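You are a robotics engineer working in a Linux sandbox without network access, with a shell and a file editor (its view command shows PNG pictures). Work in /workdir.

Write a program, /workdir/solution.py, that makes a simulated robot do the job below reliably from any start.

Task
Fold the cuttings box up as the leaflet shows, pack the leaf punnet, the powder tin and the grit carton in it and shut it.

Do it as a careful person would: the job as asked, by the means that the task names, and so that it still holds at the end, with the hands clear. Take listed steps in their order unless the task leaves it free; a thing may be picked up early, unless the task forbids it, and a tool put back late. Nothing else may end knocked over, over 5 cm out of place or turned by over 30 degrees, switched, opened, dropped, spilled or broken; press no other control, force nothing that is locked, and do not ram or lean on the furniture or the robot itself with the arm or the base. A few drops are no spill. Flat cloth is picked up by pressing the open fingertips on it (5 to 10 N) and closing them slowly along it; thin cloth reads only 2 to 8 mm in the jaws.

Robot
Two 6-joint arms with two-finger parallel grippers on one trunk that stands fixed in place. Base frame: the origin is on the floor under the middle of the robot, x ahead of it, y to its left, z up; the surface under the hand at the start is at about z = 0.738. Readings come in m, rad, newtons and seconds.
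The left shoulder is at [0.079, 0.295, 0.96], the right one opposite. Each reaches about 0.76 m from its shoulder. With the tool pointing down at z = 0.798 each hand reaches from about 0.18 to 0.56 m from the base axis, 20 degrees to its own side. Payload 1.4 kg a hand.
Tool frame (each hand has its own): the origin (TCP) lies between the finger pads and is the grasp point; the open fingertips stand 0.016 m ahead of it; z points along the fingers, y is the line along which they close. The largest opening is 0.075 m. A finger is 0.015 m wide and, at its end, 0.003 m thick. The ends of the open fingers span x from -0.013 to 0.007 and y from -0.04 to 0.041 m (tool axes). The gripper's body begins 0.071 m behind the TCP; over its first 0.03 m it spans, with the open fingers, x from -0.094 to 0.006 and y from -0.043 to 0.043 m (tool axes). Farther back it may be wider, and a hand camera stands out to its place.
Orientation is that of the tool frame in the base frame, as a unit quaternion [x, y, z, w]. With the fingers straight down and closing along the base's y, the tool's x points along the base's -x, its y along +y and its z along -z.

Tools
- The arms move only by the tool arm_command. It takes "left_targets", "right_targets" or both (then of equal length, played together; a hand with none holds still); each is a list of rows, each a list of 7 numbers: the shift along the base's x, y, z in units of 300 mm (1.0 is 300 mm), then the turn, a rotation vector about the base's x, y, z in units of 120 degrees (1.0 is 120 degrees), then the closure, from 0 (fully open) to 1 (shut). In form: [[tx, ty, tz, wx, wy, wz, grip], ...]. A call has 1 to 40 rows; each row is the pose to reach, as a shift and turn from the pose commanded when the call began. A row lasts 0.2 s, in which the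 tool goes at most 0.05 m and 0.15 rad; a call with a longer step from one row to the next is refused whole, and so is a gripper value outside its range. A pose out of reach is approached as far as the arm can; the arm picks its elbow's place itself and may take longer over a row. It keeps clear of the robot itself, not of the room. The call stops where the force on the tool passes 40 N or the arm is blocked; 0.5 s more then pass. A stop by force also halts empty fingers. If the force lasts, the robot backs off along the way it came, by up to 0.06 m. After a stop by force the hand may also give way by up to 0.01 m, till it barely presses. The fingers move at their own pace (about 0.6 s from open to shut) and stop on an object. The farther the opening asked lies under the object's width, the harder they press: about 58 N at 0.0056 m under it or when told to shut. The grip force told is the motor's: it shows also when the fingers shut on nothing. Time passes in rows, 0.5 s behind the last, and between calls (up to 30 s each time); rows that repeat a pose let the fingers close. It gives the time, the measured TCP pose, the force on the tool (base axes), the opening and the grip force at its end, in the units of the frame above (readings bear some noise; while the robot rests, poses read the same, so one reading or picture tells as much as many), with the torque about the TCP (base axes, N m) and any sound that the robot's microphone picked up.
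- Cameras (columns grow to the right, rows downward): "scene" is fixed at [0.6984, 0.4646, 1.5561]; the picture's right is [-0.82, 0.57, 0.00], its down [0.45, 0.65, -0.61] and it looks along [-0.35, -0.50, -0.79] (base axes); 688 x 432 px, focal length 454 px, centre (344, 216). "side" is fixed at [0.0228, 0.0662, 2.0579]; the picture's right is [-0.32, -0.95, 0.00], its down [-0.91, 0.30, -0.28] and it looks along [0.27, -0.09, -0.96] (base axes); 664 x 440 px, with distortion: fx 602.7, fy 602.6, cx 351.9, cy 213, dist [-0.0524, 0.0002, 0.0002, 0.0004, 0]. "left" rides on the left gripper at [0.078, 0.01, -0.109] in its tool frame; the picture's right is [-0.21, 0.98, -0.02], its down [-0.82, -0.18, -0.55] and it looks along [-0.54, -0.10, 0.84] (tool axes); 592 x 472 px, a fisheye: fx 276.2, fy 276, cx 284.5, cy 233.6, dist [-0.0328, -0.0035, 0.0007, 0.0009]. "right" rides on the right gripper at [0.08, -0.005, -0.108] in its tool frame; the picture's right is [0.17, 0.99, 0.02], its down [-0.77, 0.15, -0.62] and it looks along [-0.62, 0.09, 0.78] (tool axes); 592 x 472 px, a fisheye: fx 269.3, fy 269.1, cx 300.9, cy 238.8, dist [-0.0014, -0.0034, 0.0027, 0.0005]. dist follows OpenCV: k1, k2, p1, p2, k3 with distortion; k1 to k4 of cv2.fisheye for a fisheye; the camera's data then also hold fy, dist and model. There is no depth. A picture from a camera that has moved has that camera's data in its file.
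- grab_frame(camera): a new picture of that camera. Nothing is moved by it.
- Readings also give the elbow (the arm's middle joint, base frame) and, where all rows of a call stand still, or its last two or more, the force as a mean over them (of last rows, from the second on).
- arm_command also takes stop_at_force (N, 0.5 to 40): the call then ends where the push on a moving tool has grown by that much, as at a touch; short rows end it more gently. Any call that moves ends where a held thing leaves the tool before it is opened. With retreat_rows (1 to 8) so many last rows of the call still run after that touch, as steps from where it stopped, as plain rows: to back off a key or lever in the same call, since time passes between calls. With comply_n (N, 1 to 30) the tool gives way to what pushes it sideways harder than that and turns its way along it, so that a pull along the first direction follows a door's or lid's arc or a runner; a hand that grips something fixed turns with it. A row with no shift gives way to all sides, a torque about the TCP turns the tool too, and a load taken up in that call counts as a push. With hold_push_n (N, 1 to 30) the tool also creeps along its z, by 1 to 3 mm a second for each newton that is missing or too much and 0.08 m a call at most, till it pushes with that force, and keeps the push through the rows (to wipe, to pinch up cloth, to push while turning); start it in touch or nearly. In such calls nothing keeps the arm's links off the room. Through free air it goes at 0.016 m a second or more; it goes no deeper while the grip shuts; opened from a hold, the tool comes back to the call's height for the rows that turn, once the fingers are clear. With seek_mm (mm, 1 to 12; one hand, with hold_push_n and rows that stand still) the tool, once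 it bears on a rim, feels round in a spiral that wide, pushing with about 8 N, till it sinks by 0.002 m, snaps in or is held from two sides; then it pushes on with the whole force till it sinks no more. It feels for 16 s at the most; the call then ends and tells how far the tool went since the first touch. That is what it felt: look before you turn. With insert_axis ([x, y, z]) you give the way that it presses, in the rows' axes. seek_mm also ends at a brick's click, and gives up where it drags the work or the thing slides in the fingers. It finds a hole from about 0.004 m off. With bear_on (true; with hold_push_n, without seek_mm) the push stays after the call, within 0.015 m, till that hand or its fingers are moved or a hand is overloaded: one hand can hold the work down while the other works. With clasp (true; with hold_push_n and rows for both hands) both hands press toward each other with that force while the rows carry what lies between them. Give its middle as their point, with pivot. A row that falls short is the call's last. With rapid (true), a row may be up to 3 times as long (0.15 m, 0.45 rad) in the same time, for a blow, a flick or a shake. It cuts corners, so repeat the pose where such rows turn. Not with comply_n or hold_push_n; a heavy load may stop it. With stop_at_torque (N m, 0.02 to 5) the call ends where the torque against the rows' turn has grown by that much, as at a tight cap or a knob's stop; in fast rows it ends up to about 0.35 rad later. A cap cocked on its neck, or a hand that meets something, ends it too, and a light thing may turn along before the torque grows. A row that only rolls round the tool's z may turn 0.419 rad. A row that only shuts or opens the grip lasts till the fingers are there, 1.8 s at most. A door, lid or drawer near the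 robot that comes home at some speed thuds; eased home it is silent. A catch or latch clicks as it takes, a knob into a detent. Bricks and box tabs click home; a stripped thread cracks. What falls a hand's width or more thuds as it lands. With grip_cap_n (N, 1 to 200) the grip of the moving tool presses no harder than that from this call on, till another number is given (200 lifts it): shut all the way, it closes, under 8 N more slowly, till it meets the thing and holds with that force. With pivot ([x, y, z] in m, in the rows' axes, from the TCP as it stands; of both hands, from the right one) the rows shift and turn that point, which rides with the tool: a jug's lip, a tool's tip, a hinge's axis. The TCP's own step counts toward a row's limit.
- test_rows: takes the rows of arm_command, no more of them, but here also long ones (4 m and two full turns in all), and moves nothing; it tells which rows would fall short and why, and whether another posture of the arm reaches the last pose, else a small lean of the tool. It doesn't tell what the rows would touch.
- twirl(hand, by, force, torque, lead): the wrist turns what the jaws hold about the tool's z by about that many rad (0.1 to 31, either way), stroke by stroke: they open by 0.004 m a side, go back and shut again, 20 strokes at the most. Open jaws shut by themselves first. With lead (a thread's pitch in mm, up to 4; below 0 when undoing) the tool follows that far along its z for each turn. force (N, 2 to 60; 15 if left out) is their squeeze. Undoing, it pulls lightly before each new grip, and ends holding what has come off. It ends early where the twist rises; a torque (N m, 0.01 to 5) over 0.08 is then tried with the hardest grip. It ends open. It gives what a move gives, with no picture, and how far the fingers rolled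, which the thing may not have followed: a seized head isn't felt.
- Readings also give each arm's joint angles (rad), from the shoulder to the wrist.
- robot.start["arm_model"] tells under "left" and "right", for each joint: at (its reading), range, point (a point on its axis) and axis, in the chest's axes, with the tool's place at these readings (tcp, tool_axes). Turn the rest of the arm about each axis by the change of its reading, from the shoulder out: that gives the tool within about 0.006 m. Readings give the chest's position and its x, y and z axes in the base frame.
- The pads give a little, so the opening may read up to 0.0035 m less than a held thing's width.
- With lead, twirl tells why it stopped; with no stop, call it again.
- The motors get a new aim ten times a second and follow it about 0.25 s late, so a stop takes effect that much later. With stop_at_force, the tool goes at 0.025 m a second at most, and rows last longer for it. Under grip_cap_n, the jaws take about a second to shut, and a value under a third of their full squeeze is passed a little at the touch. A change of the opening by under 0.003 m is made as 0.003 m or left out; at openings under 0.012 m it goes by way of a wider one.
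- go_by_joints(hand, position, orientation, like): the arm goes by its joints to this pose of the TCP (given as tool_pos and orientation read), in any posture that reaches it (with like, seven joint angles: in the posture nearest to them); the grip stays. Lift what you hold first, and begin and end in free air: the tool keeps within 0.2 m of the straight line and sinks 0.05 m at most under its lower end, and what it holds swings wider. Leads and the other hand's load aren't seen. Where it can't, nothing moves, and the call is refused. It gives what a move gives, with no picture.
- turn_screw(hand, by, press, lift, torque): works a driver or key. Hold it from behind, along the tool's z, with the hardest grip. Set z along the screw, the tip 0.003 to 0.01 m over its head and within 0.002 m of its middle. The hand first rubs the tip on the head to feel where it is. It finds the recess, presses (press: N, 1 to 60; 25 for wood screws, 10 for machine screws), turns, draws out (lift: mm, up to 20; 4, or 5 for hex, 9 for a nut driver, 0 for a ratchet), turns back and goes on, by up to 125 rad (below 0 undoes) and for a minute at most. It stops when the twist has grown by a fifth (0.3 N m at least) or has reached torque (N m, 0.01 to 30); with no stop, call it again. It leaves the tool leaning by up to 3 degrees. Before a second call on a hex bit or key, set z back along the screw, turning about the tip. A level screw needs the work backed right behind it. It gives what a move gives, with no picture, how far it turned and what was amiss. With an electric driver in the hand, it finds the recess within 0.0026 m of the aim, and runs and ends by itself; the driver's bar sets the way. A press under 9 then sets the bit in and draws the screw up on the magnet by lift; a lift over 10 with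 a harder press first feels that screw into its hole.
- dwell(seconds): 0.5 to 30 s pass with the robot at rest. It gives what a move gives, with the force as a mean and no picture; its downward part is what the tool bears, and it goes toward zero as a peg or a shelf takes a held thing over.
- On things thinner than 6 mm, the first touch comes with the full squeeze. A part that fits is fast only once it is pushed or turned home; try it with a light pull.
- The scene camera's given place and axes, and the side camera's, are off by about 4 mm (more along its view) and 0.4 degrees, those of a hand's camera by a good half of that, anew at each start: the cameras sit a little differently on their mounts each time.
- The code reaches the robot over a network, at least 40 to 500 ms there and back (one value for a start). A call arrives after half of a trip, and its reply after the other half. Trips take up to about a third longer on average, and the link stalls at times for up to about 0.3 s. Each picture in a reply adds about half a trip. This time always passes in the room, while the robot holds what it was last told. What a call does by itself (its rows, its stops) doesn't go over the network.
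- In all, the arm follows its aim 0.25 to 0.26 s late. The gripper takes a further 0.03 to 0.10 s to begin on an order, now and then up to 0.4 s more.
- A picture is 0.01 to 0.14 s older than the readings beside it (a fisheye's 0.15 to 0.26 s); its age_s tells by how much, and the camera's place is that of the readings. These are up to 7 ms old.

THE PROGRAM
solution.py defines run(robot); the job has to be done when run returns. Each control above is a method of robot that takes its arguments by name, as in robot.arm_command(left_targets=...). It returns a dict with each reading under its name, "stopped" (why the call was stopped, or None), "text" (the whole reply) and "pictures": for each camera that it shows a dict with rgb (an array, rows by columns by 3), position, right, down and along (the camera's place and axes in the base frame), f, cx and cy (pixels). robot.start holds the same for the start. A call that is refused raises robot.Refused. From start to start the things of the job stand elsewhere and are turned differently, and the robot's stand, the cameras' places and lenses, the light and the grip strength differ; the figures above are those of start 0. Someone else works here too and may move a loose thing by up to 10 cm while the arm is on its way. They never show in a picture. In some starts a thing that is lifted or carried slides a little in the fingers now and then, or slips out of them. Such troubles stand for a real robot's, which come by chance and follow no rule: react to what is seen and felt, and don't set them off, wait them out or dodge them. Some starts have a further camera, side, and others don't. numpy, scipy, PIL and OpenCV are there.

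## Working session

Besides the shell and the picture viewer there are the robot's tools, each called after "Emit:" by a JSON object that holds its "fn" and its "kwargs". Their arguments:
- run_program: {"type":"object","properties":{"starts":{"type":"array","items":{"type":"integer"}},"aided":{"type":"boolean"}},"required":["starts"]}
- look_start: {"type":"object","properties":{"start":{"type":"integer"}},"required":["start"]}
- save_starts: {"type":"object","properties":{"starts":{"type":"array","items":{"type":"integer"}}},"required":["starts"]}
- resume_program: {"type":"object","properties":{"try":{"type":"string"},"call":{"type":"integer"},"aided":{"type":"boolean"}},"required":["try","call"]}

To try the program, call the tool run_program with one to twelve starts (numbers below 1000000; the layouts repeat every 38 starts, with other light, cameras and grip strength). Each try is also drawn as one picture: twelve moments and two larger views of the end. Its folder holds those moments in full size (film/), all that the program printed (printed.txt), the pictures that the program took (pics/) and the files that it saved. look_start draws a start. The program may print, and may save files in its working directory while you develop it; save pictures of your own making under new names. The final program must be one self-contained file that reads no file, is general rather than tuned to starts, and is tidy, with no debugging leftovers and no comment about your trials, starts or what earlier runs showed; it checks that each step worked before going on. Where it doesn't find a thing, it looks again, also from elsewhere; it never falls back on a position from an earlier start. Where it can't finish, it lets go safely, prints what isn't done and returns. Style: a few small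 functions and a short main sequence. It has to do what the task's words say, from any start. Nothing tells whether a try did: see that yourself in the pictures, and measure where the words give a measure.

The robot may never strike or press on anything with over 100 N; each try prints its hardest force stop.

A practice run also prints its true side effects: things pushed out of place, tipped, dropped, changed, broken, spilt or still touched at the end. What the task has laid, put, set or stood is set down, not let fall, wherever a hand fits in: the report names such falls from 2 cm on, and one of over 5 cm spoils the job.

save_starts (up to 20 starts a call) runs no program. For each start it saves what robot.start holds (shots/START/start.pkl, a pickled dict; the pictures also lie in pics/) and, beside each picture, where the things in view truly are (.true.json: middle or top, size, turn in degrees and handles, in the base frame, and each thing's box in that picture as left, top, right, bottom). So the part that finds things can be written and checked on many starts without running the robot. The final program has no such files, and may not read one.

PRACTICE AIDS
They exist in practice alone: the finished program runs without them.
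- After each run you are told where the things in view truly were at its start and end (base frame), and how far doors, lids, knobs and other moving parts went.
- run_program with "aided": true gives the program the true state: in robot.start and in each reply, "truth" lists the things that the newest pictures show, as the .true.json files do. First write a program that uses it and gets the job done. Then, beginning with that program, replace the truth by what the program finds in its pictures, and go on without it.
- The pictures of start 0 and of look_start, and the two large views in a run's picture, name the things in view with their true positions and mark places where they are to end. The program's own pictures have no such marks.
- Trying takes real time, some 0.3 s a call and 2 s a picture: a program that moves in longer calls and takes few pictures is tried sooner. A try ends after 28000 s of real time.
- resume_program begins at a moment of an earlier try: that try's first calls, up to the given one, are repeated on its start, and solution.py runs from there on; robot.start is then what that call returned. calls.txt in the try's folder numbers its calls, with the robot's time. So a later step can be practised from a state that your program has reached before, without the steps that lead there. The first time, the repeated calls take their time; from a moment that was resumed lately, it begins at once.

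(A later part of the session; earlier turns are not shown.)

Emit:
{"fn": "run_program", "kwargs": {"starts": [600,601,602,603,604,605,606,607,608,609,610,611]}}

```text
start 600: the program ran to its end; ended at 930 s after 356 calls; force stops 0; side effects: none; picture: runs/095_start600/film.png
truly, at the start (base frame, m): cuttings box middle [0.472, -0.025, 0.736], turned 105.0 degrees; leaf punnet middle [0.271, -0.468, 0.745], turned -178.0 degrees; cuttings box inside top [0.47, -0.026, 0.738], turned 105.0 degrees; powder tin middle [0.406, 0.31, 0.745], turned 136.0 degrees; grit carton middle [0.316, 0.231, 0.745], turned 78.0 degrees; cuttings box left lid wing middle [0.315, -0.166, 0.736], turned to 0.0 degrees (shut 90.0, open 0.0); cuttings box left back ear middle [0.408, -0.153, 0.736], turned to 0.0 degrees (shut 90.0, open 0.0); cuttings box lid middle [0.293, -0.073, 0.736], turned to 0.0 degrees (shut 90.0, open 0.0); cuttings box back wall middle [0.38, -0.05, 0.736], turned to -0.0 degrees (shut 90.0, open 0.0); cuttings box lid flap middle [0.211, -0.095, 0.736], turned to 0.0 degrees (shut 90.0, open 0.0); cuttings box left side middle [0.499, -0.129, 0.736], turned to -0.0 degrees (shut 90.0, open 0.0); cuttings box right back ear middle [0.353, 0.054, 0.736], turned to 0.0 degrees (shut 90.0, open 0.0); cuttings box right lid wing middle [0.266, 0.019, 0.736], turned to 0.0 degrees (shut 90.0, open 0.0); cuttings box right side middle [0.444, 0.078, 0.736], turned to -0.0 degrees (shut 90.0, open 0.0); cuttings box left front ear middle [0.591, -0.104, 0.736], turned to -0.0 degrees (shut 90.0, open 0.0); cuttings box front wall middle [0.563, -0.001, 0.736], turned to -0.0 degrees (shut 90.0, open 0.0)
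truly, at the end (base frame, m): cuttings box middle [0.381, 0.044, 0.736], turned -179.0 degrees; leaf punnet middle [0.415, 0.043, 0.748], turned -89.0 degrees; cuttings box inside top [0.381, 0.042, 0.738], turned -179.0 degrees; grit carton middle [0.35, 0.017, 0.748], turned -180.0 degrees; cuttings box wall top middle [0.38, 0.11, 0.787], turned to 86.8 degrees (shut 90.0, open 0.0); cuttings box front wall middle [0.38, 0.113, 0.762], turned to 89.4 degrees (shut 90.0, open 0.0); cuttings box right front ear middle [0.328, 0.109, 0.762], turned to 89.6 degrees (shut 90.0, open 0.0); cuttings box inner wall middle [0.38, 0.106, 0.762], turned to 92.4 degrees (shut 90.0, open 0.0); cuttings box lid flap middle [0.38, 0.102, 0.762], turned to 85.6 degrees (shut 90.0, open 0.0); cuttings box left front ear middle [0.432, 0.111, 0.762], turned to 89.6 degrees (shut 90.0, open 0.0); cuttings box lid middle [0.381, 0.037, 0.785], turned to 94.2 degrees (shut 90.0, open 0.0); cuttings box right side middle [0.299, 0.043, 0.762], turned to 89.7 degrees (shut 90.0, open 0.0); cuttings box right lid wing middle [0.304, 0.038, 0.766], turned to 89.9 degrees (shut 90.0, open 0.0); cuttings box back wall middle [0.382, -0.026, 0.762], turned to 87.7 degrees (shut 90.0, open 0.0); cuttings box left side middle [0.463, 0.045, 0.762], turned to 89.7 degrees (shut 90.0, open 0.0); cuttings box left lid wing middle [0.456, 0.04, 0.766], turned to 95.1 degrees (shut 90.0, open 0.0)
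truly, parts that move: cuttings box left lid wing turns from 90 (shut) to 0 (open) degrees: 0 at the start, 0 to 172 on the way, 95.1 at the end; cuttings box left back ear turns from 90 (shut) to 0 (open) degrees: 0 at the start, -27.9 to 143.3 on the way, 89.5 at the end; cuttings box lid turns from 90 (shut) to 0 (open) degrees: 0 at the start, -0.9 to 94.6 on the way, 94.2 at the end; cuttings box back wall turns from 90 (shut) to 0 (open) degrees: -0 at the start, -1.1 to 90.5 on the way, 87.7 at the end; cuttings box lid flap turns from 90 (shut) to 0 (open) degrees: 0 at the start, 0 to 134.3 on the way, 85.6 at the end; cuttings box left side turns from 90 (shut) to 0 (open) degrees: -0 at the start, -0 to 146.8 on the way, 89.7 at the end; cuttings box right back ear turns from 90 (shut) to 0 (open) degrees: 0 at the start, -70.6 to 142.9 on the way, 89.5 at the end; cuttings box right lid wing turns from 90 (shut) to 0 (open) degrees: 0 at the start, 0 to 172 on the way, 89.9 at the end
The box is folded, packed and shut.

start 601: the program ran to its end; ended at 987 s after 371 calls; force stops 0; side effects: none; picture: runs/095_start601/film.png
truly, at the start (base frame, m): cuttings box middle [0.483, 0.041, 0.747], turned 7.0 degrees; leaf punnet middle [0.474, 0.398, 0.756], turned 26.0 degrees; cuttings box inside top [0.483, 0.043, 0.749], turned 7.0 degrees; powder tin middle [0.533, -0.423, 0.757], turned 126.0 degrees; grit carton middle [0.329, 0.396, 0.755], turned -179.0 degrees; cuttings box left front ear middle [0.389, -0.067, 0.747], turned to -0.0 degrees (shut 90.0, open 0.0); cuttings box left side middle [0.377, 0.028, 0.747], turned to -0.0 degrees (shut 90.0, open 0.0); cuttings box wall top middle [0.499, -0.081, 0.747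], turned to -0.0 degrees (shut 90.0, open 0.0); cuttings box front wall middle [0.495, -0.053, 0.747], turned to -0.0 degrees (shut 90.0, open 0.0); cuttings box inner wall middle [0.503, -0.11, 0.747], turned to -0.0 degrees (shut 90.0, open 0.0); cuttings box left back ear middle [0.365, 0.121, 0.747], turned to 0.0 degrees (shut 90.0, open 0.0); cuttings box back wall middle [0.471, 0.135, 0.747], turned to -0.0 degrees (shut 90.0, open 0.0); cuttings box right front ear middle [0.601, -0.039, 0.747], turned to -0.0 degrees (shut 90.0, open 0.0); cuttings box right side middle [0.59, 0.055, 0.747], turned to -0.0 degrees (shut 90.0, open 0.0); cuttings box left lid wing middle [0.364, 0.215, 0.747], turned to 0.0 degrees (shut 90.0, open 0.0); cuttings box lid flap middle [0.449, 0.308, 0.747], turned to 0.0 degrees (shut 90.0, open 0.0)
truly, at the end (base frame, m): cuttings box middle [0.392, -0.042, 0.747], turned 0.0 degrees; leaf punnet middle [0.425, -0.04, 0.759], turned -90.0 degrees; cuttings box inside top [0.392, -0.041, 0.749], turned 0.0 degrees; powder tin middle [0.359, -0.07, 0.76], turned -126.0 degrees; cuttings box wall top middle [0.392, -0.108, 0.798], turned to 87.3 degrees (shut 90.0, open 0.0); cuttings box front wall middle [0.392, -0.112, 0.773], turned to 89.4 degrees (shut 90.0, open 0.0); cuttings box left front ear middle [0.339, -0.108, 0.773], turned to 89.6 degrees (shut 90.0, open 0.0); cuttings box inner wall middle [0.392, -0.105, 0.773], turned to 91.9 degrees (shut 90.0, open 0.0); cuttings box lid flap middle [0.392, -0.1, 0.773], turned to 85.4 degrees (shut 90.0, open 0.0); cuttings box right front ear middle [0.444, -0.109, 0.773], turned to 89.6 degrees (shut 90.0, open 0.0); cuttings box lid middle [0.392, -0.035, 0.796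], turned to 94.3 degrees (shut 90.0, open 0.0); cuttings box left side middle [0.31, -0.042, 0.773], turned to 89.7 degrees (shut 90.0, open 0.0); cuttings box left lid wing middle [0.315, -0.037, 0.777], turned to 89.8 degrees (shut 90.0, open 0.0); cuttings box back wall middle [0.392, 0.028, 0.773], turned to 87.7 degrees (shut 90.0, open 0.0); cuttings box left back ear middle [0.339, 0.024, 0.773], turned to 89.5 degrees (shut 90.0, open 0.0); cuttings box right side middle [0.474, -0.043, 0.773], turned to 89.7 degrees (shut 90.0, open 0.0)
truly, parts that move: cuttings box left front ear turns from 90 (shut) to 0 (open) degrees: -0 at the start, -11 to 142.7 on the way, 89.6 at the end; cuttings box left side turns from 90 (shut) to 0 (open) degrees: -0 at the start, -0 to 139.9 on the way, 89.7 at the end; cuttings box wall top turns from 90 (shut) to 0 (open) degrees: -0 at the start, -0 to 98 on the way, 87.3 at the end; cuttings box front wall turns from 90 (shut) to 0 (open) degrees: -0 at the start, -0.1 to 90.6 on the way, 89.4 at the end; cuttings box inner wall turns from 90 (shut) to 0 (open) degrees: -0 at the start, -0.1 to 112.9 on the way, 91.9 at the end; cuttings box left back ear turns from 90 (shut) to 0 (open) degrees: 0 at the start, -10.9 to 143.1 on the way, 89.5 at the end; cuttings box back wall turns from 90 (shut) to 0 (open) degrees: -0 at the start, -2.9 to 90.5 on the way, 87.7 at the end; cuttings box right front ear turns from 90 (shut) to 0 (open) degrees: -0 at the start, -33.2 to 143.2 on the way, 89.6 at the end
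The box is folded, packed and shut.

start 602: the program ran to its end; ended at 1022 s after 359 calls; force stops 0; side effects: none; picture: runs/095_start602/film.png
truly, at the start (base frame, m): cuttings box middle [0.285, 0.034, 0.739], turned 148.0 degrees; leaf punnet middle [0.252, -0.388, 0.748], turned 0.0 degrees; cuttings box inside top [0.284, 0.033, 0.74], turned 148.0 degrees; powder tin middle [0.539, 0.268, 0.748], turned 77.0 degrees; grit carton middle [0.495, 0.092, 0.748], turned 156.0 degrees; cuttings box inner wall middle [0.366, 0.163, 0.739], turned to -0.0 degrees (shut 90.0, open 0.0); cuttings box wall top middle [0.351, 0.139, 0.739], turned to -0.0 degrees (shut 90.0, open 0.0); cuttings box front wall middle [0.335, 0.114, 0.739], turned to -0.0 degrees (shut 90.0, open 0.0); cuttings box left back ear middle [0.325, -0.103, 0.739], turned to 0.0 degrees (shut 90.0, open 0.0); cuttings box left front ear middle [0.426, 0.057, 0.739], turned to -0.0 degrees (shut 90.0, open 0.0); cuttings box right front ear middle [0.245, 0.172, 0.739], turned to -0.0 degrees (shut 90.0, open 0.0); cuttings box left lid wing middle [0.266, -0.175, 0.739], turned to 0.0 degrees (shut 90.0, open 0.0); cuttings box back wall middle [0.234, -0.046, 0.739], turned to -0.0 degrees (shut 90.0, open 0.0); cuttings box left side middle [0.375, -0.023, 0.739], turned to -0.0 degrees (shut 90.0, open 0.0); cuttings box lid middle [0.186, -0.122, 0.739], turned to -0.0 degrees (shut 90.0, open 0.0); cuttings box right side middle [0.194, 0.091, 0.739], turned to -0.0 degrees (shut 90.0, open 0.0)
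truly, at the end (base frame, m): cuttings box middle [0.379, 0.05, 0.739], turned -179.0 degrees; leaf punnet middle [0.415, 0.046, 0.751], turned 91.0 degrees; cuttings box inside top [0.379, 0.048, 0.74], turned -179.0 degrees; powder tin middle [0.345, 0.073, 0.751], turned -9.0 degrees; cuttings box wall top middle [0.378, 0.116, 0.79], turned to 87.1 degrees (shut 90.0, open 0.0); cuttings box front wall middle [0.378, 0.119, 0.764], turned to 89.4 degrees (shut 90.0, open 0.0); cuttings box inner wall middle [0.378, 0.112, 0.765], turned to 92.1 degrees (shut 90.0, open 0.0); cuttings box lid flap middle [0.378, 0.108, 0.763], turned to 84.9 degrees (shut 90.0, open 0.0); cuttings box left front ear middle [0.43, 0.117, 0.764], turned to 89.6 degrees (shut 90.0, open 0.0); cuttings box lid middle [0.379, 0.043, 0.787], turned to 94.9 degrees (shut 90.0, open 0.0); cuttings box right side middle [0.297, 0.049, 0.764], turned to 89.7 degrees (shut 90.0, open 0.0); cuttings box right lid wing middle [0.302, 0.044, 0.768], turned to 90.9 degrees (shut 90.0, open 0.0); box leaflet middle [0.646, -0.208, 0.87], turned -99.0 degrees; cuttings box left side middle [0.46, 0.051, 0.764], turned to 89.7 degrees (shut 90.0, open 0.0); cuttings box left lid wing middle [0.454, 0.046, 0.768], turned to 95.5 degrees (shut 90.0, open 0.0); cuttings box back wall middle [0.38, -0.02, 0.764], turned to 87.7 degrees (shut 90.0, open 0.0)
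truly, parts that move: cuttings box inner wall turns from 90 (shut) to 0 (open) degrees: -0 at the start, -0 to 111.5 on the way, 92.1 at the end; cuttings box wall top turns from 90 (shut) to 0 (open) degrees: -0 at the start, -0 to 97.6 on the way, 87.1 at the end; cuttings box front wall turns from 90 (shut) to 0 (open) degrees: -0 at the start, -0.1 to 90.5 on the way, 89.4 at the end; cuttings box left back ear turns from 90 (shut) to 0 (open) degrees: 0 at the start, -27.9 to 143.3 on the way, 89.5 at the end; cuttings box left front ear turns from 90 (shut) to 0 (open) degrees: -0 at the start, -27.9 to 143.5 on the way, 89.6 at the end; cuttings box right front ear turns from 90 (shut) to 0 (open) degrees: -0 at the start, -70.3 to 143.2 on the way, 89.6 at the end; cuttings box left lid wing turns from 90 (shut) to 0 (open) degrees: 0 at the start, 0 to 172 on the way, 95.5 at the end; cuttings box back wall turns from 90 (shut) to 0 (open) degrees: -0 at the start, -1.2 to 90.5 on the way, 87.7 at the end
The box is folded, packed and shut.

start 603: the program ran to its end; ended at 1013 s after 356 calls; force stops 0; side effects: none; picture: runs/095_start603/film.png
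truly, at the start (base frame, m): cuttings box middle [0.477, -0.219, 0.748], turned -31.0 degrees; leaf punnet middle [0.479, 0.185, 0.757], turned 150.0 degrees; cuttings box inside top [0.477, -0.218, 0.75], turned -31.0 degrees; powder tin middle [0.319, -0.499, 0.757], turned 99.0 degrees; grit carton middle [0.372, 0.317, 0.757], turned 125.0 degrees; cuttings box left front ear middle [0.336, -0.245, 0.748], turned to -0.0 degrees (shut 90.0, open 0.0); cuttings box left side middle [0.385, -0.163, 0.748], turned to -0.0 degrees (shut 90.0, open 0.0); cuttings box left back ear middle [0.435, -0.083, 0.748], turned to 0.0 degrees (shut 90.0, open 0.0); cuttings box front wall middle [0.427, -0.3, 0.748], turned to -0.0 degrees (shut 90.0, open 0.0); cuttings box wall top middle [0.412, -0.325, 0.748], turned to -0.0 degrees (shut 90.0, open 0.0); cuttings box inner wall middle [0.397, -0.349, 0.748], turned to -0.0 degrees (shut 90.0, open 0.0); cuttings box left lid wing middle [0.492, -0.01, 0.748], turned to 0.0 degrees (shut 90.0, open 0.0); cuttings box back wall middle [0.526, -0.139, 0.748], turned to -0.0 degrees (shut 90.0, open 0.0); cuttings box right front ear middle [0.518, -0.356, 0.748], turned to -0.0 degrees (shut 90.0, open 0.0); cuttings box right side middle [0.568, -0.275, 0.748], turned to -0.0 degrees (shut 90.0, open 0.0); cuttings box lid middle [0.573, -0.062, 0.748], turned to 0.0 degrees (shut 90.0, open 0.0)
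truly, at the end (base frame, m): cuttings box middle [0.378, -0.045, 0.748], turned 1.0 degrees; leaf punnet middle [0.413, -0.042, 0.76], turned 91.0 degrees; cuttings box inside top [0.378, -0.044, 0.75], turned 1.0 degrees; powder tin middle [0.348, -0.071, 0.76], turned -132.0 degrees; grit carton middle [0.346, -0.018, 0.76], turned 180.0 degrees; cuttings box wall top middle [0.379, -0.111, 0.799], turned to 86.3 degrees (shut 90.0, open 0.0); cuttings box front wall middle [0.379, -0.115, 0.774], turned to 89.4 degrees (shut 90.0, open 0.0); cuttings box left front ear middle [0.327, -0.112, 0.774], turned to 89.6 degrees (shut 90.0, open 0.0); cuttings box inner wall middle [0.379, -0.108, 0.774], turned to 92.8 degrees (shut 90.0, open 0.0); cuttings box lid flap middle [0.379, -0.103, 0.773], turned to 84.9 degrees (shut 90.0, open 0.0); cuttings box right front ear middle [0.431, -0.11, 0.774], turned to 89.6 degrees (shut 90.0, open 0.0); cuttings box lid middle [0.378, -0.038, 0.796], turned to 94.8 degrees (shut 90.0, open 0.0); cuttings box left side middle [0.296, -0.047, 0.774], turned to 89.7 degrees (shut 90.0, open 0.0); cuttings box left lid wing middle [0.301, -0.042, 0.777], turned to 89.8 degrees (shut 90.0, open 0.0); cuttings box right side middle [0.459, -0.044, 0.774], turned to 89.7 degrees (shut 90.0, open 0.0); cuttings box right lid wing middle [0.453, -0.039, 0.777], turned to 95.5 degrees (shut 90.0, open 0.0)
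truly, parts that move: cuttings box left front ear turns from 90 (shut) to 0 (open) degrees: -0 at the start, -62.8 to 143.4 on the way, 89.6 at the end; cuttings box left side turns from 90 (shut) to 0 (open) degrees: -0 at the start, -0 to 156.1 on the way, 89.7 at the end; cuttings box left back ear turns from 90 (shut) to 0 (open) degrees: 0 at the start, -62.8 to 143.1 on the way, 89.5 at the end; cuttings box front wall turns from 90 (shut) to 0 (open) degrees: -0 at the start, -0.1 to 90.5 on the way, 89.4 at the end; cuttings box wall top turns from 90 (shut) to 0 (open) degrees: -0 at the start, -0 to 98.1 on the way, 86.3 at the end; cuttings box inner wall turns from 90 (shut) to 0 (open) degrees: -0 at the start, -0 to 118.4 on the way, 92.8 at the end; cuttings box left lid wing turns from 90 (shut) to 0 (open) degrees: 0 at the start, 0 to 172 on the way, 89.8 at the end; cuttings box back wall turns from 90 (shut) to 0 (open) degrees: -0 at the start, -1.3 to 90.5 on the way, 87.7 at the end
The box is folded, packed and shut.

start 604: the program ran to its end; ended at 860 s after 343 calls; force stops 0; side effects: none; picture: runs/095_start604/film.png
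truly, at the start (base frame, m): cuttings box middle [0.487, 0.015, 0.734], turned 173.0 degrees; leaf punnet middle [0.446, -0.424, 0.743], turned 23.0 degrees; cuttings box inside top [0.487, 0.013, 0.735], turned 173.0 degrees; powder tin middle [0.548, 0.298, 0.742], turned -131.0 degrees; grit carton middle [0.482, 0.395, 0.743], turned 149.0 degrees; cuttings box right back ear middle [0.37, -0.065, 0.734], turned to 0.0 degrees (shut 90.0, open 0.0); cuttings box right lid wing middle [0.369, -0.159, 0.734], turned to 0.0 degrees (shut 90.0, open 0.0); cuttings box right side middle [0.381, 0.028, 0.734], turned to -0.0 degrees (shut 90.0, open 0.0); cuttings box back wall middle [0.476, -0.079, 0.734], turned to -0.0 degrees (shut 90.0, open 0.0); cuttings box lid middle [0.465, -0.168, 0.734], turned to 0.0 degrees (shut 90.0, open 0.0); cuttings box right front ear middle [0.393, 0.123, 0.734], turned to -0.0 degrees (shut 90.0, open 0.0); cuttings box lid flap middle [0.454, -0.252, 0.734], turned to 0.0 degrees (shut 90.0, open 0.0); cuttings box left lid wing middle [0.56, -0.183, 0.734], turned to 0.0 degrees (shut 90.0, open 0.0); cuttings box front wall middle [0.499, 0.109, 0.734], turned to -0.0 degrees (shut 90.0, open 0.0); cuttings box left back ear middle [0.582, -0.092, 0.734], turned to 0.0 degrees (shut 90.0, open 0.0); cuttings box wall top middle [0.503, 0.138, 0.734], turned to -0.0 degrees (shut 90.0, open 0.0)
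truly, at the end (base frame, m): cuttings box middle [0.409, 0.048, 0.734], turned -180.0 degrees; leaf punnet middle [0.443, 0.045, 0.746], turned 91.0 degrees; cuttings box inside top [0.409, 0.047, 0.735], turned -180.0 degrees; powder tin middle [0.376, 0.072, 0.745], turned 140.0 degrees; grit carton middle [0.379, 0.022, 0.746], turned -179.0 degrees; cuttings box wall top middle [0.408, 0.115, 0.785], turned to 87.6 degrees (shut 90.0, open 0.0); cuttings box right front ear middle [0.356, 0.114, 0.759], turned to 89.6 degrees (shut 90.0, open 0.0); cuttings box front wall middle [0.408, 0.118, 0.759], turned to 89.4 degrees (shut 90.0, open 0.0); cuttings box inner wall middle [0.408, 0.111, 0.76], turned to 91.6 degrees (shut 90.0, open 0.0); cuttings box lid flap middle [0.408, 0.106, 0.759], turned to 85.3 degrees (shut 90.0, open 0.0); cuttings box left front ear middle [0.461, 0.115, 0.759], turned to 89.6 degrees (shut 90.0, open 0.0); cuttings box right side middle [0.327, 0.048, 0.759], turned to 89.7 degrees (shut 90.0, open 0.0); cuttings box lid middle [0.409, 0.041, 0.782], turned to 94.4 degrees (shut 90.0, open 0.0); cuttings box right lid wing middle [0.332, 0.043, 0.763], turned to 89.8 degrees (shut 90.0, open 0.0); cuttings box left side middle [0.49, 0.049, 0.759], turned to 89.7 degrees (shut 90.0, open 0.0); cuttings box left lid wing middle [0.484, 0.044, 0.763], turned to 94.9 degrees (shut 90.0, open 0.0)
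truly, parts that move: cuttings box right back ear turns from 90 (shut) to 0 (open) degrees: 0 at the start, -69.9 to 143 on the way, 89.5 at the end; cuttings box right lid wing turns from 90 (shut) to 0 (open) degrees: 0 at the start, 0 to 172 on the way, 89.8 at the end; cuttings box right side turns from 90 (shut) to 0 (open) degrees: -0 at the start, -0 to 158.2 on the way, 89.7 at the end; cuttings box back wall turns from 90 (shut) to 0 (open) degrees: -0 at the start, -1.7 to 90.5 on the way, 87.8 at the end; cuttings box lid turns from 90 (shut) to 0 (open) degrees: 0 at the start, -1 to 94.8 on the way, 94.4 at the end; cuttings box right front ear turns from 90 (shut) to 0 (open) degrees: -0 at the start, -69.9 to 142.5 on the way, 89.6 at the end; cuttings box lid flap turns from 90 (shut) to 0 (open) degrees: 0 at the start, 0 to 136 on the way, 85.3 at the end; cuttings box left lid wing turns from 90 (shut) to 0 (open) degrees: 0 at the start, 0 to 172 on the way, 94.9 at the end
The box is folded, packed and shut.

start 605: the program ran to its end; ended at 999 s after 391 calls; force stops 0; side effects: none; picture: runs/095_start605/film.png
truly, at the start (base frame, m): cuttings box middle [0.521, -0.132, 0.74], turned 30.0 degrees; leaf punnet middle [0.52, -0.411, 0.749], turned -152.0 degrees; cuttings box inside top [0.52, -0.13, 0.741], turned 30.0 degrees; powder tin middle [0.295, 0.063, 0.749], turned -131.0 degrees; grit carton middle [0.36, 0.26, 0.748], turned 63.0 degrees; cuttings box left lid wing middle [0.343, -0.018, 0.74], turned to 0.0 degrees (shut 90.0, open 0.0); cuttings box lid flap middle [0.386, 0.101, 0.74], turned to 0.0 degrees (shut 90.0, open 0.0); cuttings box lid middle [0.428, 0.027, 0.74], turned to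 0.0 degrees (shut 90.0, open 0.0); cuttings box left side middle [0.428, -0.186, 0.74], turned to -0.0 degrees (shut 90.0, open 0.0); cuttings box left back ear middle [0.381, -0.104, 0.74], turned to 0.0 degrees (shut 90.0, open 0.0); cuttings box left front ear middle [0.476, -0.268, 0.74], turned to -0.0 degrees (shut 90.0, open 0.0); cuttings box back wall middle [0.473, -0.05, 0.74], turned to -0.0 degrees (shut 90.0, open 0.0); cuttings box right lid wing middle [0.51, 0.078, 0.74], turned to 0.0 degrees (shut 90.0, open 0.0); cuttings box front wall middle [0.568, -0.214, 0.74], turned to -0.0 degrees (shut 90.0, open 0.0); cuttings box wall top middle [0.583, -0.239, 0.74], turned to -0.0 degrees (shut 90.0, open 0.0); cuttings box right back ear middle [0.566, 0.003, 0.74], turned to 0.0 degrees (shut 90.0, open 0.0)
truly, at the end (base frame, m): cuttings box middle [0.381, -0.043, 0.74], turned 0.0 degrees; leaf punnet middle [0.415, -0.033, 0.752], turned -90.0 degrees; cuttings box inside top [0.381, -0.041, 0.741], turned 0.0 degrees; powder tin middle [0.349, -0.012, 0.752], turned -174.0 degrees; grit carton middle [0.345, -0.06, 0.751], turned 0.0 degrees; cuttings box wall top middle [0.38, -0.109, 0.791], turned to 91.8 degrees (shut 90.0, open 0.0); cuttings box front wall middle [0.38, -0.112, 0.765], turned to 89.4 degrees (shut 90.0, open 0.0); cuttings box left front ear middle [0.328, -0.108, 0.765], turned to 89.6 degrees (shut 90.0, open 0.0); cuttings box inner wall middle [0.38, -0.105, 0.765], turned to 87.4 degrees (shut 90.0, open 0.0); cuttings box lid flap middle [0.38, -0.1, 0.765], turned to 85.3 degrees (shut 90.0, open 0.0); cuttings box right front ear middle [0.433, -0.109, 0.765], turned to 89.6 degrees (shut 90.0, open 0.0);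 cuttings box lid middle [0.381, -0.036, 0.788], turned to 94.4 degrees (shut 90.0, open 0.0); cuttings box left side middle [0.299, -0.042, 0.765], turned to 89.7 degrees (shut 90.0, open 0.0); cuttings box left lid wing middle [0.304, -0.037, 0.769], turned to 90.2 degrees (shut 90.0, open 0.0); cuttings box right side middle [0.463, -0.043, 0.765], turned to 89.7 degrees (shut 90.0, open 0.0); cuttings box right lid wing middle [0.456, -0.039, 0.769], turned to 95.1 degrees (shut 90.0, open 0.0)
truly, parts that move: cuttings box left lid wing turns from 90 (shut) to 0 (open) degrees: 0 at the start, 0 to 172 on the way, 90.2 at the end; cuttings box lid flap turns from 90 (shut) to 0 (open) degrees: 0 at the start, 0 to 137.5 on the way, 85.3 at the end; cuttings box lid turns from 90 (shut) to 0 (open) degrees: 0 at the start, -0.9 to 94.4 on the way, 94.4 at the end; cuttings box left side turns from 90 (shut) to 0 (open) degrees: -0 at the start, -0 to 157.7 on the way, 89.7 at the end; cuttings box left back ear turns from 90 (shut) to 0 (open) degrees: 0 at the start, -68.4 to 142.9 on the way, 89.5 at the end; cuttings box left front ear turns from 90 (shut) to 0 (open) degrees: -0 at the start, -68.5 to 143.2 on the way, 89.6 at the end; cuttings box back wall turns from 90 (shut) to 0 (open) degrees: -0 at the start, -1.4 to 90.5 on the way, 88 at the end; cuttings box right lid wing turns from 90 (shut) to 0 (open) degrees: 0 at the start, 0 to 172 on the way, 95.1 at the end
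The box is folded, packed and shut.

start 606: the program ran to its end; ended at 867 s after 346 calls; force stops 0; side effects: none; picture: runs/095_start606/film.png
truly, at the start (base frame, m): cuttings box middle [0.45, -0.024, 0.751], turned 43.0 degrees; leaf punnet middle [0.434, 0.347, 0.76], turned 147.0 degrees; cuttings box inside top [0.449, -0.023, 0.753], turned 43.0 degrees; powder tin middle [0.311, -0.272, 0.76], turned 28.0 degrees; grit carton middle [0.362, 0.253, 0.759], turned -13.0 degrees; cuttings box right lid wing middle [0.393, 0.178, 0.751], turned to 0.0 degrees (shut 90.0, open 0.0); cuttings box lid flap middle [0.267, 0.173, 0.751], turned to 0.0 degrees (shut 90.0, open 0.0); cuttings box lid middle [0.325, 0.11, 0.751], turned to 0.0 degrees (shut 90.0, open 0.0); cuttings box left back ear middle [0.308, -0.028, 0.751], turned to 0.0 degrees (shut 90.0, open 0.0); cuttings box right back ear middle [0.464, 0.117, 0.751], turned to 0.0 degrees (shut 90.0, open 0.0); cuttings box left side middle [0.372, -0.097, 0.751], turned to -0.0 degrees (shut 90.0, open 0.0); cuttings box left lid wing middle [0.252, 0.047, 0.751], turned to 0.0 degrees (shut 90.0, open 0.0); cuttings box back wall middle [0.386, 0.045, 0.751], turned to -0.0 degrees (shut 90.0, open 0.0); cuttings box left front ear middle [0.437, -0.167, 0.751], turned to -0.0 degrees (shut 90.0, open 0.0); cuttings box right side middle [0.529, 0.049, 0.751], turned to -0.0 degrees (shut 90.0, open 0.0); cuttings box front wall middle [0.515, -0.094, 0.751], turned to -0.0 degrees (shut 90.0, open 0.0)
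truly, at the end (base frame, m): cuttings box middle [0.378, -0.047, 0.751], turned 0.0 degrees; cuttings box inside top [0.378, -0.046, 0.753], turned 0.0 degrees; grit carton middle [0.346, -0.021, 0.762], turned 0.0 degrees; cuttings box wall top middle [0.378, -0.113, 0.803], turned to 87.2 degrees (shut 90.0, open 0.0); cuttings box front wall middle [0.378, -0.117, 0.777], turned to 89.4 degrees (shut 90.0, open 0.0); cuttings box left front ear middle [0.326, -0.113, 0.777], turned to 89.6 degrees (shut 90.0, open 0.0); cuttings box inner wall middle [0.378, -0.109, 0.777], turned to 92.0 degrees (shut 90.0, open 0.0); cuttings box lid flap middle [0.378, -0.105, 0.777], turned to 85.4 degrees (shut 90.0, open 0.0); cuttings box right front ear middle [0.43, -0.113, 0.777], turned to 89.6 degrees (shut 90.0, open 0.0); cuttings box lid middle [0.378, -0.04, 0.8], turned to 94.3 degrees (shut 90.0, open 0.0); cuttings box left side middle [0.296, -0.047, 0.777], turned to 89.7 degrees (shut 90.0, open 0.0); cuttings box left lid wing middle [0.301, -0.043, 0.781], turned to 90.4 degrees (shut 90.0, open 0.0); cuttings box right side middle [0.46, -0.047, 0.777], turned to 89.7 degrees (shut 90.0, open 0.0); cuttings box right lid wing middle [0.453, -0.043, 0.781], turned to 94.7 degrees (shut 90.0, open 0.0); cuttings box back wall middle [0.378, 0.023, 0.777], turned to 87.7 degrees (shut 90.0, open 0.0); cuttings box left back ear middle [0.325, 0.019, 0.777], turned to 89.5 degrees (shut 90.0, open 0.0)
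truly, parts that move: cuttings box right lid wing turns from 90 (shut) to 0 (open) degrees: 0 at the start, 0 to 172 on the way, 94.7 at the end; cuttings box lid flap turns from 90 (shut) to 0 (open) degrees: 0 at the start, 0 to 134.9 on the way, 85.4 at the end; cuttings box lid turns from 90 (shut) to 0 (open) degrees: 0 at the start, -0.8 to 94.4 on the way, 94.3 at the end; cuttings box left back ear turns from 90 (shut) to 0 (open) degrees: 0 at the start, -60.3 to 142.6 on the way, 89.5 at the end; cuttings box right back ear turns from 90 (shut) to 0 (open) degrees: 0 at the start, -46.9 to 143.1 on the way, 89.5 at the end; cuttings box left side turns from 90 (shut) to 0 (open) degrees: -0 at the start, -0 to 155.3 on the way, 89.7 at the end; cuttings box left lid wing turns from 90 (shut) to 0 (open) degrees: 0 at the start, 0 to 172 on the way, 90.4 at the end; cuttings box back wall turns from 90 (shut) to 0 (open) degrees: -0 at the start, -1.2 to 90.5 on the way, 87.7 at the end
The box is folded, packed and shut.

start 607: the program ran to its end; ended at 907 s after 333 calls; force stops 0; side effects: none; picture: runs/095_start607/film.png
truly, at the start (base frame, m): cuttings box middle [0.396, -0.005, 0.744], turned 141.0 degrees; leaf punnet middle [0.262, 0.27, 0.753], turned -132.0 degrees; cuttings box inside top [0.395, -0.006, 0.745], turned 141.0 degrees; powder tin middle [0.412, -0.409, 0.753], turned -28.0 degrees; grit carton middle [0.451, 0.334, 0.752], turned -150.0 degrees; cuttings box right front ear middle [0.374, 0.136, 0.744], turned to -0.0 degrees (shut 90.0, open 0.0); cuttings box right side middle [0.314, 0.063, 0.744], turned to -0.0 degrees (shut 90.0, open 0.0); cuttings box right lid wing middle [0.203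, -0.088, 0.744], turned to 0.0 degrees (shut 90.0, open 0.0); cuttings box lid middle [0.279, -0.147, 0.744], turned to 0.0 degrees (shut 90.0, open 0.0); cuttings box back wall middle [0.336, -0.078, 0.744], turned to -0.0 degrees (shut 90.0, open 0.0); cuttings box right back ear middle [0.254, -0.01, 0.744], turned to 0.0 degrees (shut 90.0, open 0.0); cuttings box front wall middle [0.457, 0.068, 0.744], turned to -0.0 degrees (shut 90.0, open 0.0); cuttings box wall top middle [0.475, 0.091, 0.744], turned to -0.0 degrees (shut 90.0, open 0.0); cuttings box lid flap middle [0.225, -0.213, 0.744], turned to 0.0 degrees (shut 90.0, open 0.0); cuttings box inner wall middle [0.493, 0.112, 0.744], turned to 0.0 degrees (shut 90.0, open 0.0); cuttings box left lid wing middle [0.352, -0.211, 0.744], turned to 0.0 degrees (shut 90.0, open 0.0)
truly, at the end (base frame, m): cuttings box middle [0.377, 0.056, 0.744], turned -177.0 degrees; leaf punnet middle [0.411, 0.051, 0.756], turned 93.0 degrees; cuttings box inside top [0.377, 0.054, 0.745], turned -177.0 degrees; powder tin middle [0.344, 0.024, 0.756], turned 82.0 degrees; grit carton middle [0.346, 0.074, 0.755], turned -177.0 degrees; cuttings box wall top middle [0.374, 0.122, 0.795], turned to 87.2 degrees (shut 90.0, open 0.0); cuttings box front wall middle [0.373, 0.125, 0.769], turned to 89.4 degrees (shut 90.0, open 0.0); cuttings box inner wall middle [0.374, 0.118, 0.77], turned to 92.0 degrees (shut 90.0, open 0.0); cuttings box right front ear middle [0.321, 0.119, 0.769], turned to 89.6 degrees (shut 90.0, open 0.0); cuttings box left front ear middle [0.426, 0.124, 0.769], turned to 89.6 degrees (shut 90.0, open 0.0); cuttings box lid flap middle [0.374, 0.113, 0.767], turned to 84.5 degrees (shut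 90.0, open 0.0); cuttings box lid middle [0.377, 0.049, 0.791], turned to 95.2 degrees (shut 90.0, open 0.0); cuttings box right side middle [0.296, 0.052, 0.769], turned to 89.8 degrees (shut 90.0, open 0.0); cuttings box right lid wing middle [0.3, 0.047, 0.772], turned to 90.0 degrees (shut 90.0, open 0.0); cuttings box left side middle [0.459, 0.06, 0.769], turned to 89.8 degrees (shut 90.0, open 0.0); cuttings box left lid wing middle [0.453, 0.055, 0.772], turned to 95.0 degrees (shut 90.0, open 0.0)
truly, parts that move: cuttings box right front ear turns from 90 (shut) to 0 (open) degrees: -0 at the start, -70.1 to 142.9 on the way, 89.6 at the end; cuttings box right side turns from 90 (shut) to 0 (open) degrees: -0 at the start, -0 to 158.2 on the way, 89.8 at the end; cuttings box right lid wing turns from 90 (shut) to 0 (open) degrees: 0 at the start, 0 to 172 on the way, 90 at the end; cuttings box lid turns from 90 (shut) to 0 (open) degrees: 0 at the start, -0.7 to 95.2 on the way, 95.2 at the end; cuttings box back wall turns from 90 (shut) to 0 (open) degrees: -0 at the start, -0.6 to 90.5 on the way, 87.9 at the end; cuttings box right back ear turns from 90 (shut) to 0 (open) degrees: 0 at the start, -70.1 to 143.1 on the way, 89.7 at the end; cuttings box front wall turns from 90 (shut) to 0 (open) degrees: -0 at the start, -0.1 to 90.5 on the way, 89.4 at the end; cuttings box wall top turns from 90 (shut) to 0 (open) degrees: -0 at the start, -0 to 97.6 on the way, 87.2 at the end
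The box is folded, packed and shut.

start 608: the program ran to its end; ended at 876 s after 344 calls; force stops 0; side effects: none; picture: runs/095_start608/film.png
truly, at the start (base frame, m): cuttings box middle [0.387, 0.072, 0.739], turned -174.0 degrees; leaf punnet middle [0.357, -0.304, 0.748], turned 26.0 degrees; cuttings box inside top [0.387, 0.07, 0.741], turned -174.0 degrees; powder tin middle [0.362, 0.353, 0.748], turned -54.0 degrees; grit carton middle [0.577, 0.159, 0.748], turned -134.0 degrees; cuttings box right lid wing middle [0.311, -0.125, 0.739], turned to 0.0 degrees (shut 90.0, open 0.0); cuttings box right back ear middle [0.29, -0.033, 0.739], turned to 0.0 degrees (shut 90.0, open 0.0); cuttings box lid middle [0.406, -0.112, 0.739], turned to -0.0 degrees (shut 90.0, open 0.0); cuttings box back wall middle [0.397, -0.023, 0.739], turned to -0.0 degrees (shut 90.0, open 0.0); cuttings box lid flap middle [0.415, -0.196, 0.739], turned to 0.0 degrees (shut 90.0, open 0.0); cuttings box right side middle [0.28, 0.061, 0.739], turned to -0.0 degrees (shut 90.0, open 0.0); cuttings box inner wall middle [0.371, 0.223, 0.739], turned to -0.0 degrees (shut 90.0, open 0.0); cuttings box wall top middle [0.374, 0.195, 0.739], turned to -0.0 degrees (shut 90.0, open 0.0); cuttings box left lid wing middle [0.502, -0.105, 0.739], turned to 0.0 degrees (shut 90.0, open 0.0); cuttings box front wall middle [0.377, 0.166, 0.739], turned to -0.0 degrees (shut 90.0, open 0.0); cuttings box right front ear middle [0.27, 0.155, 0.739], turned to -0.0 degrees (shut 90.0, open 0.0)
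truly, at the end (base frame, m): cuttings box middle [0.372, 0.043, 0.739], turned -178.0 degrees; leaf punnet middle [0.406, 0.04, 0.751], turned 92.0 degrees; cuttings box inside top [0.372, 0.041, 0.741], turned -178.0 degrees; powder tin middle [0.34, 0.065, 0.751], turned -151.0 degrees; grit carton middle [0.343, 0.014, 0.751], turned -178.0 degrees; cuttings box wall top middle [0.37, 0.109, 0.79], turned to 87.3 degrees (shut 90.0, open 0.0); cuttings box front wall middle [0.37, 0.112, 0.765], turned to 89.4 degrees (shut 90.0, open 0.0); cuttings box inner wall middle [0.37, 0.105, 0.765], turned to 91.9 degrees (shut 90.0, open 0.0); cuttings box right front ear middle [0.317, 0.107, 0.765], turned to 89.6 degrees (shut 90.0, open 0.0); cuttings box left front ear middle [0.422, 0.11, 0.765], turned to 89.6 degrees (shut 90.0, open 0.0); cuttings box lid flap middle [0.37, 0.1, 0.764], turned to 85.3 degrees (shut 90.0, open 0.0); cuttings box lid middle [0.372, 0.036, 0.788], turned to 94.5 degrees (shut 90.0, open 0.0); cuttings box right side middle [0.29, 0.04, 0.765], turned to 89.7 degrees (shut 90.0, open 0.0); cuttings box left side middle [0.453, 0.045, 0.765], turned to 89.7 degrees (shut 90.0, open 0.0); cuttings box right lid wing middle [0.295, 0.036, 0.768], turned to 90.4 degrees (shut 90.0, open 0.0); cuttings box left lid wing middle [0.447, 0.041, 0.769], turned to 94.7 degrees (shut 90.0, open 0.0)
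truly, parts that move: cuttings box right lid wing turns from 90 (shut) to 0 (open) degrees: 0 at the start, 0 to 172 on the way, 90.4 at the end; cuttings box right back ear turns from 90 (shut) to 0 (open) degrees: 0 at the start, -71.5 to 142.8 on the way, 89.5 at the end; cuttings box lid turns from 90 (shut) to 0 (open) degrees: -0 at the start, -0.7 to 94.5 on the way, 94.5 at the end; cuttings box back wall turns from 90 (shut) to 0 (open) degrees: -0 at the start, -1.5 to 90.5 on the way, 87.7 at the end; cuttings box lid flap turns from 90 (shut) to 0 (open) degrees: 0 at the start, 0 to 136.6 on the way, 85.3 at the end; cuttings box right side turns from 90 (shut) to 0 (open) degrees: -0 at the start, -0 to 158.7 on the way, 89.7 at the end; cuttings box inner wall turns from 90 (shut) to 0 (open) degrees: -0 at the start, -0 to 112.7 on the way, 91.9 at the end; cuttings box wall top turns from 90 (shut) to 0 (open) degrees: -0 at the start, -0 to 97.7 on the way, 87.3 at the end
The box is folded, packed and shut.

start 609: the program ran to its end; ended at 883 s after 344 calls; force stops 0; side effects: none; picture: runs/095_start609/film.png
truly, at the start (base frame, m): cuttings box middle [0.394, 0.023, 0.733], turned -130.0 degrees; leaf punnet middle [0.388, -0.397, 0.742], turned -150.0 degrees; cuttings box inside top [0.395, 0.022, 0.735], turned -130.0 degrees; powder tin middle [0.367, 0.263, 0.742], turned 33.0 degrees; grit carton middle [0.551, 0.258, 0.742], turned 21.0 degrees; cuttings box inner wall middle [0.278, 0.121, 0.733], turned to -0.0 degrees (shut 90.0, open 0.0); cuttings box wall top middle [0.3, 0.103, 0.733], turned to -0.0 degrees (shut 90.0, open 0.0); cuttings box front wall middle [0.322, 0.084, 0.733],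 turned to -0.0 degrees (shut 90.0, open 0.0); cuttings box left front ear middle [0.391, 0.166, 0.733], turned to -0.0 degrees (shut 90.0, open 0.0); cuttings box right side middle [0.325, -0.059, 0.733], turned to -0.0 degrees (shut 90.0, open 0.0); cuttings box right front ear middle [0.252, 0.003, 0.733], turned to -0.0 degrees (shut 90.0, open 0.0); cuttings box left side middle [0.463, 0.104, 0.733], turned to -0.0 degrees (shut 90.0, open 0.0); cuttings box right back ear middle [0.397, -0.12, 0.733], turned to 0.0 degrees (shut 90.0, open 0.0); cuttings box back wall middle [0.466, -0.039, 0.733], turned to -0.0 degrees (shut 90.0, open 0.0); cuttings box left back ear middle [0.535, 0.043, 0.733], turned to 0.0 degrees (shut 90.0, open 0.0); cuttings box right lid wing middle [0.475, -0.172, 0.733], turned to 0.0 degrees (shut 90.0, open 0.0)
truly, at the end (base frame, m): cuttings box middle [0.375, 0.046, 0.733], turned 180.0 degrees; leaf punnet middle [0.41, 0.042, 0.745], turned -89.0 degrees; cuttings box inside top [0.375, 0.044, 0.735], turned 180.0 degrees; powder tin middle [0.343, 0.067, 0.745], turned -51.0 degrees; grit carton middle [0.345, 0.019, 0.745], turned -1.0 degrees; cuttings box wall top middle [0.376, 0.112, 0.785], turned to 87.5 degrees (shut 90.0, open 0.0); cuttings box front wall middle [0.376, 0.115, 0.759], turned to 89.4 degrees (shut 90.0, open 0.0); cuttings box right front ear middle [0.323, 0.112, 0.759], turned to 89.6 degrees (shut 90.0, open 0.0); cuttings box inner wall middle [0.376, 0.108, 0.76], turned to 91.7 degrees (shut 90.0, open 0.0); cuttings box lid flap middle [0.376, 0.103, 0.759], turned to 85.4 degrees (shut 90.0, open 0.0); cuttings box left front ear middle [0.428, 0.111, 0.759], turned to 89.6 degrees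 (shut 90.0, open 0.0); cuttings box lid middle [0.375, 0.039, 0.782], turned to 94.3 degrees (shut 90.0, open 0.0); cuttings box right side middle [0.294, 0.046, 0.759], turned to 89.7 degrees (shut 90.0, open 0.0); cuttings box right lid wing middle [0.298, 0.042, 0.763], turned to 90.3 degrees (shut 90.0, open 0.0); cuttings box left side middle [0.457, 0.045, 0.759], turned to 89.7 degrees (shut 90.0, open 0.0); cuttings box left lid wing middle [0.45, 0.04, 0.763], turned to 95.2 degrees (shut 90.0, open 0.0)
truly, parts that move: cuttings box inner wall turns from 90 (shut) to 0 (open) degrees: -0 at the start, -0 to 111.8 on the way, 91.7 at the end; cuttings box wall top turns from 90 (shut) to 0 (open) degrees: -0 at the start, -0.3 to 97.6 on the way, 87.5 at the end; cuttings box front wall turns from 90 (shut) to 0 (open) degrees: -0 at the start, -0.1 to 90.5 on the way, 89.4 at the end; cuttings box left front ear turns from 90 (shut) to 0 (open) degrees: -0 at the start, -21 to 143.2 on the way, 89.6 at the end; cuttings box right side turns from 90 (shut) to 0 (open) degrees: -0 at the start, -0 to 158.4 on the way, 89.7 at the end; cuttings box right front ear turns from 90 (shut) to 0 (open) degrees: -0 at the start, -70.6 to 142.9 on the way, 89.6 at the end; cuttings box left side turns from 90 (shut) to 0 (open) degrees: -0 at the start, -0 to 143.8 on the way, 89.7 at the end; cuttings box right back ear turns from 90 (shut) to 0 (open) degrees: 0 at the start, -70.6 to 142.6 on the way, 89.5 at the end
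The box is folded, packed and shut.

start 610: the program ran to its end; ended at 865 s after 346 calls; force stops 0; side effects: none; picture: runs/095_start610/film.png
truly, at the start (base frame, m): cuttings box middle [0.414, -0.091, 0.732], turned -56.0 degrees; leaf punnet middle [0.474, 0.241, 0.74], turned 112.0 degrees; cuttings box inside top [0.416, -0.09, 0.733], turned -56.0 degrees; powder tin middle [0.38, 0.263, 0.74], turned 13.0 degrees; grit carton middle [0.421, -0.516, 0.741], turned 40.0 degrees; cuttings box left side middle [0.355, -0.002, 0.732], turned to -0.0 degrees (shut 90.0, open 0.0); cuttings box left back ear middle [0.434, 0.05, 0.732], turned to 0.0 degrees (shut 90.0, open 0.0); cuttings box left front ear middle [0.276, -0.054, 0.732], turned to -0.0 degrees (shut 90.0, open 0.0); cuttings box wall top middle [0.311, -0.159, 0.732], turned to -0.0 degrees (shut 90.0, open 0.0); cuttings box front wall middle [0.335, -0.143, 0.732], turned to -0.0 degrees (shut 90.0, open 0.0); cuttings box inner wall middle [0.287, -0.175, 0.732], turned to -0.0 degrees (shut 90.0, open 0.0); cuttings box left lid wing middle [0.517, 0.092, 0.732], turned to 0.0 degrees (shut 90.0, open 0.0); cuttings box back wall middle [0.493, -0.039, 0.732], turned to -0.0 degrees (shut 90.0, open 0.0); cuttings box right front ear middle [0.394, -0.233, 0.732], turned to -0.0 degrees (shut 90.0, open 0.0); cuttings box right side middle [0.473, -0.18, 0.732], turned to -0.0 degrees (shut 90.0, open 0.0); cuttings box lid middle [0.568, 0.011, 0.732], turned to 0.0 degrees (shut 90.0, open 0.0)
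truly, at the end (base frame, m): cuttings box middle [0.375, -0.043, 0.732], turned 1.0 degrees; leaf punnet middle [0.409, -0.043, 0.743], turned 91.0 degrees; cuttings box inside top [0.375, -0.042, 0.733], turned 1.0 degrees; powder tin middle [0.34, -0.017, 0.743], turned -70.0 degrees; grit carton middle [0.345, -0.064, 0.744], turned 1.0 degrees; cuttings box wall top middle [0.376, -0.109, 0.783], turned to 85.7 degrees (shut 90.0, open 0.0); cuttings box front wall middle [0.376, -0.113, 0.757], turned to 89.4 degrees (shut 90.0, open 0.0); cuttings box left front ear middle [0.323, -0.11, 0.757], turned to 89.6 degrees (shut 90.0, open 0.0); cuttings box inner wall middle [0.375, -0.106, 0.758], turned to 93.5 degrees (shut 90.0, open 0.0); cuttings box lid flap middle [0.375, -0.101, 0.757], turned to 85.4 degrees (shut 90.0, open 0.0); cuttings box right front ear middle [0.428, -0.109, 0.757], turned to 89.6 degrees (shut 90.0, open 0.0); cuttings box lid middle [0.375, -0.036, 0.78], turned to 94.3 degrees (shut 90.0, open 0.0); cuttings box left side middle [0.293, -0.044, 0.757], turned to 89.6 degrees (shut 90.0, open 0.0); cuttings box left lid wing middle [0.298, -0.04, 0.761], turned to 89.8 degrees (shut 90.0, open 0.0); cuttings box back wall middle [0.374, 0.027, 0.757], turned to 87.7 degrees (shut 90.0, open 0.0); cuttings box right side middle [0.456, -0.042, 0.757], turned to 89.6 degrees (shut 90.0, open 0.0)
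truly, parts that move: cuttings box left side turns from 90 (shut) to 0 (open) degrees: -0 at the start, -0 to 158.1 on the way, 89.6 at the end; cuttings box left back ear turns from 90 (shut) to 0 (open) degrees: 0 at the start, -69.7 to 142.7 on the way, 89.5 at the end; cuttings box left front ear turns from 90 (shut) to 0 (open) degrees: -0 at the start, -69.7 to 142.7 on the way, 89.6 at the end; cuttings box wall top turns from 90 (shut) to 0 (open) degrees: -0 at the start, -0 to 98 on the way, 85.7 at the end; cuttings box front wall turns from 90 (shut) to 0 (open) degrees: -0 at the start, -0.1 to 90.5 on the way, 89.4 at the end; cuttings box inner wall turns from 90 (shut) to 0 (open) degrees: -0 at the start, -0 to 112.2 on the way, 93.5 at the end; cuttings box left lid wing turns from 90 (shut) to 0 (open) degrees: 0 at the start, 0 to 172 on the way, 89.8 at the end; cuttings box back wall turns from 90 (shut) to 0 (open) degrees: -0 at the start, -2 to 90.5 on the way, 87.7 at the end
The box is folded, packed and shut.

start 611: the program ran to its end; ended at 915 s after 345 calls; force stops 0; side effects: none; picture: runs/095_start611/film.png
truly, at the start (base frame, m): cuttings box middle [0.425, 0.027, 0.732], turned 157.0 degrees; leaf punnet middle [0.406, 0.365, 0.741], turned -32.0 degrees; cuttings box inside top [0.424, 0.026, 0.734], turned 157.0 degrees; powder tin middle [0.548, -0.212, 0.742], turned 143.0 degrees; grit carton middle [0.521, 0.317, 0.74], turned -74.0 degrees; cuttings box right back ear middle [0.289, -0.017, 0.732], turned to 0.0 degrees (shut 90.0, open 0.0); cuttings box right lid wing middle [0.263, -0.107, 0.732], turned to 0.0 degrees (shut 90.0, open 0.0); cuttings box lid middle [0.353, -0.142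, 0.732], turned to 0.0 degrees (shut 90.0, open 0.0); cuttings box back wall middle [0.388, -0.06, 0.732], turned to -0.0 degrees (shut 90.0, open 0.0); cuttings box right side middle [0.326, 0.069, 0.732], turned to -0.0 degrees (shut 90.0, open 0.0); cuttings box lid flap middle [0.319, -0.22, 0.732], turned to 0.0 degrees (shut 90.0, open 0.0); cuttings box right front ear middle [0.364, 0.157, 0.732], turned to -0.0 degrees (shut 90.0, open 0.0); cuttings box left lid wing middle [0.44, -0.183, 0.732], turned to 0.0 degrees (shut 90.0, open 0.0); cuttings box left back ear middle [0.486, -0.101, 0.732], turned to 0.0 degrees (shut 90.0, open 0.0); cuttings box inner wall middle [0.485, 0.167, 0.732], turned to -0.0 degrees (shut 90.0, open 0.0); cuttings box wall top middle [0.473, 0.141, 0.732], turned to -0.0 degrees (shut 90.0, open 0.0)
truly, at the end (base frame, m): cuttings box middle [0.376, 0.049, 0.732], turned -178.0 degrees; leaf punnet middle [0.411, 0.042, 0.744], turned -88.0 degrees; cuttings box inside top [0.376, 0.048, 0.734], turned -178.0 degrees; powder tin middle [0.344, 0.019, 0.745], turned -136.0 degrees; grit carton middle [0.344, 0.069, 0.743], turned 2.0 degrees; cuttings box wall top middle [0.374, 0.115, 0.783], turned to 85.2 degrees (shut 90.0, open 0.0); cuttings box front wall middle [0.373, 0.119, 0.758], turned to 89.5 degrees (shut 90.0, open 0.0); cuttings box inner wall middle [0.374, 0.112, 0.759], turned to 94.1 degrees (shut 90.0, open 0.0); cuttings box right front ear middle [0.321, 0.113, 0.758], turned to 89.6 degrees (shut 90.0, open 0.0); cuttings box left front ear middle [0.426, 0.117, 0.758], turned to 89.6 degrees (shut 90.0, open 0.0); cuttings box lid flap middle [0.374, 0.107, 0.756], turned to 84.5 degrees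 (shut 90.0, open 0.0); cuttings box lid middle [0.376, 0.042, 0.78], turned to 95.1 degrees (shut 90.0, open 0.0); cuttings box right side middle [0.295, 0.046, 0.758], turned to 89.8 degrees (shut 90.0, open 0.0); cuttings box right lid wing middle [0.299, 0.041, 0.761], turned to 90.2 degrees (shut 90.0, open 0.0); cuttings box left side middle [0.458, 0.052, 0.758], turned to 89.8 degrees (shut 90.0, open 0.0); cuttings box left lid wing middle [0.451, 0.047, 0.761], turned to 95.2 degrees (shut 90.0, open 0.0)
truly, parts that move: cuttings box right back ear turns from 90 (shut) to 0 (open) degrees: 0 at the start, -68.7 to 143.1 on the way, 89.8 at the end; cuttings box right lid wing turns from 90 (shut) to 0 (open) degrees: 0 at the start, 0 to 172 on the way, 90.2 at the end; cuttings box lid turns from 90 (shut) to 0 (open) degrees: 0 at the start, -1 to 95.1 on the way, 95.1 at the end; cuttings box back wall turns from 90 (shut) to 0 (open) degrees: -0 at the start, -0.8 to 90.5 on the way, 88 at the end; cuttings box right side turns from 90 (shut) to 0 (open) degrees: -0 at the start, -0 to 157.8 on the way, 89.8 at the end; cuttings box lid flap turns from 90 (shut) to 0 (open) degrees: 0 at the start, 0 to 133.3 on the way, 84.5 at the end; cuttings box right front ear turns from 90 (shut) to 0 (open) degrees: -0 at the start, -68.7 to 143.2 on the way, 89.6 at the end; cuttings box left lid wing turns from 90 (shut) to 0 (open) degrees: 0 at the start, 0 to 172 on the way, 95.2 at the end
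The box is folded, packed and shut.
```

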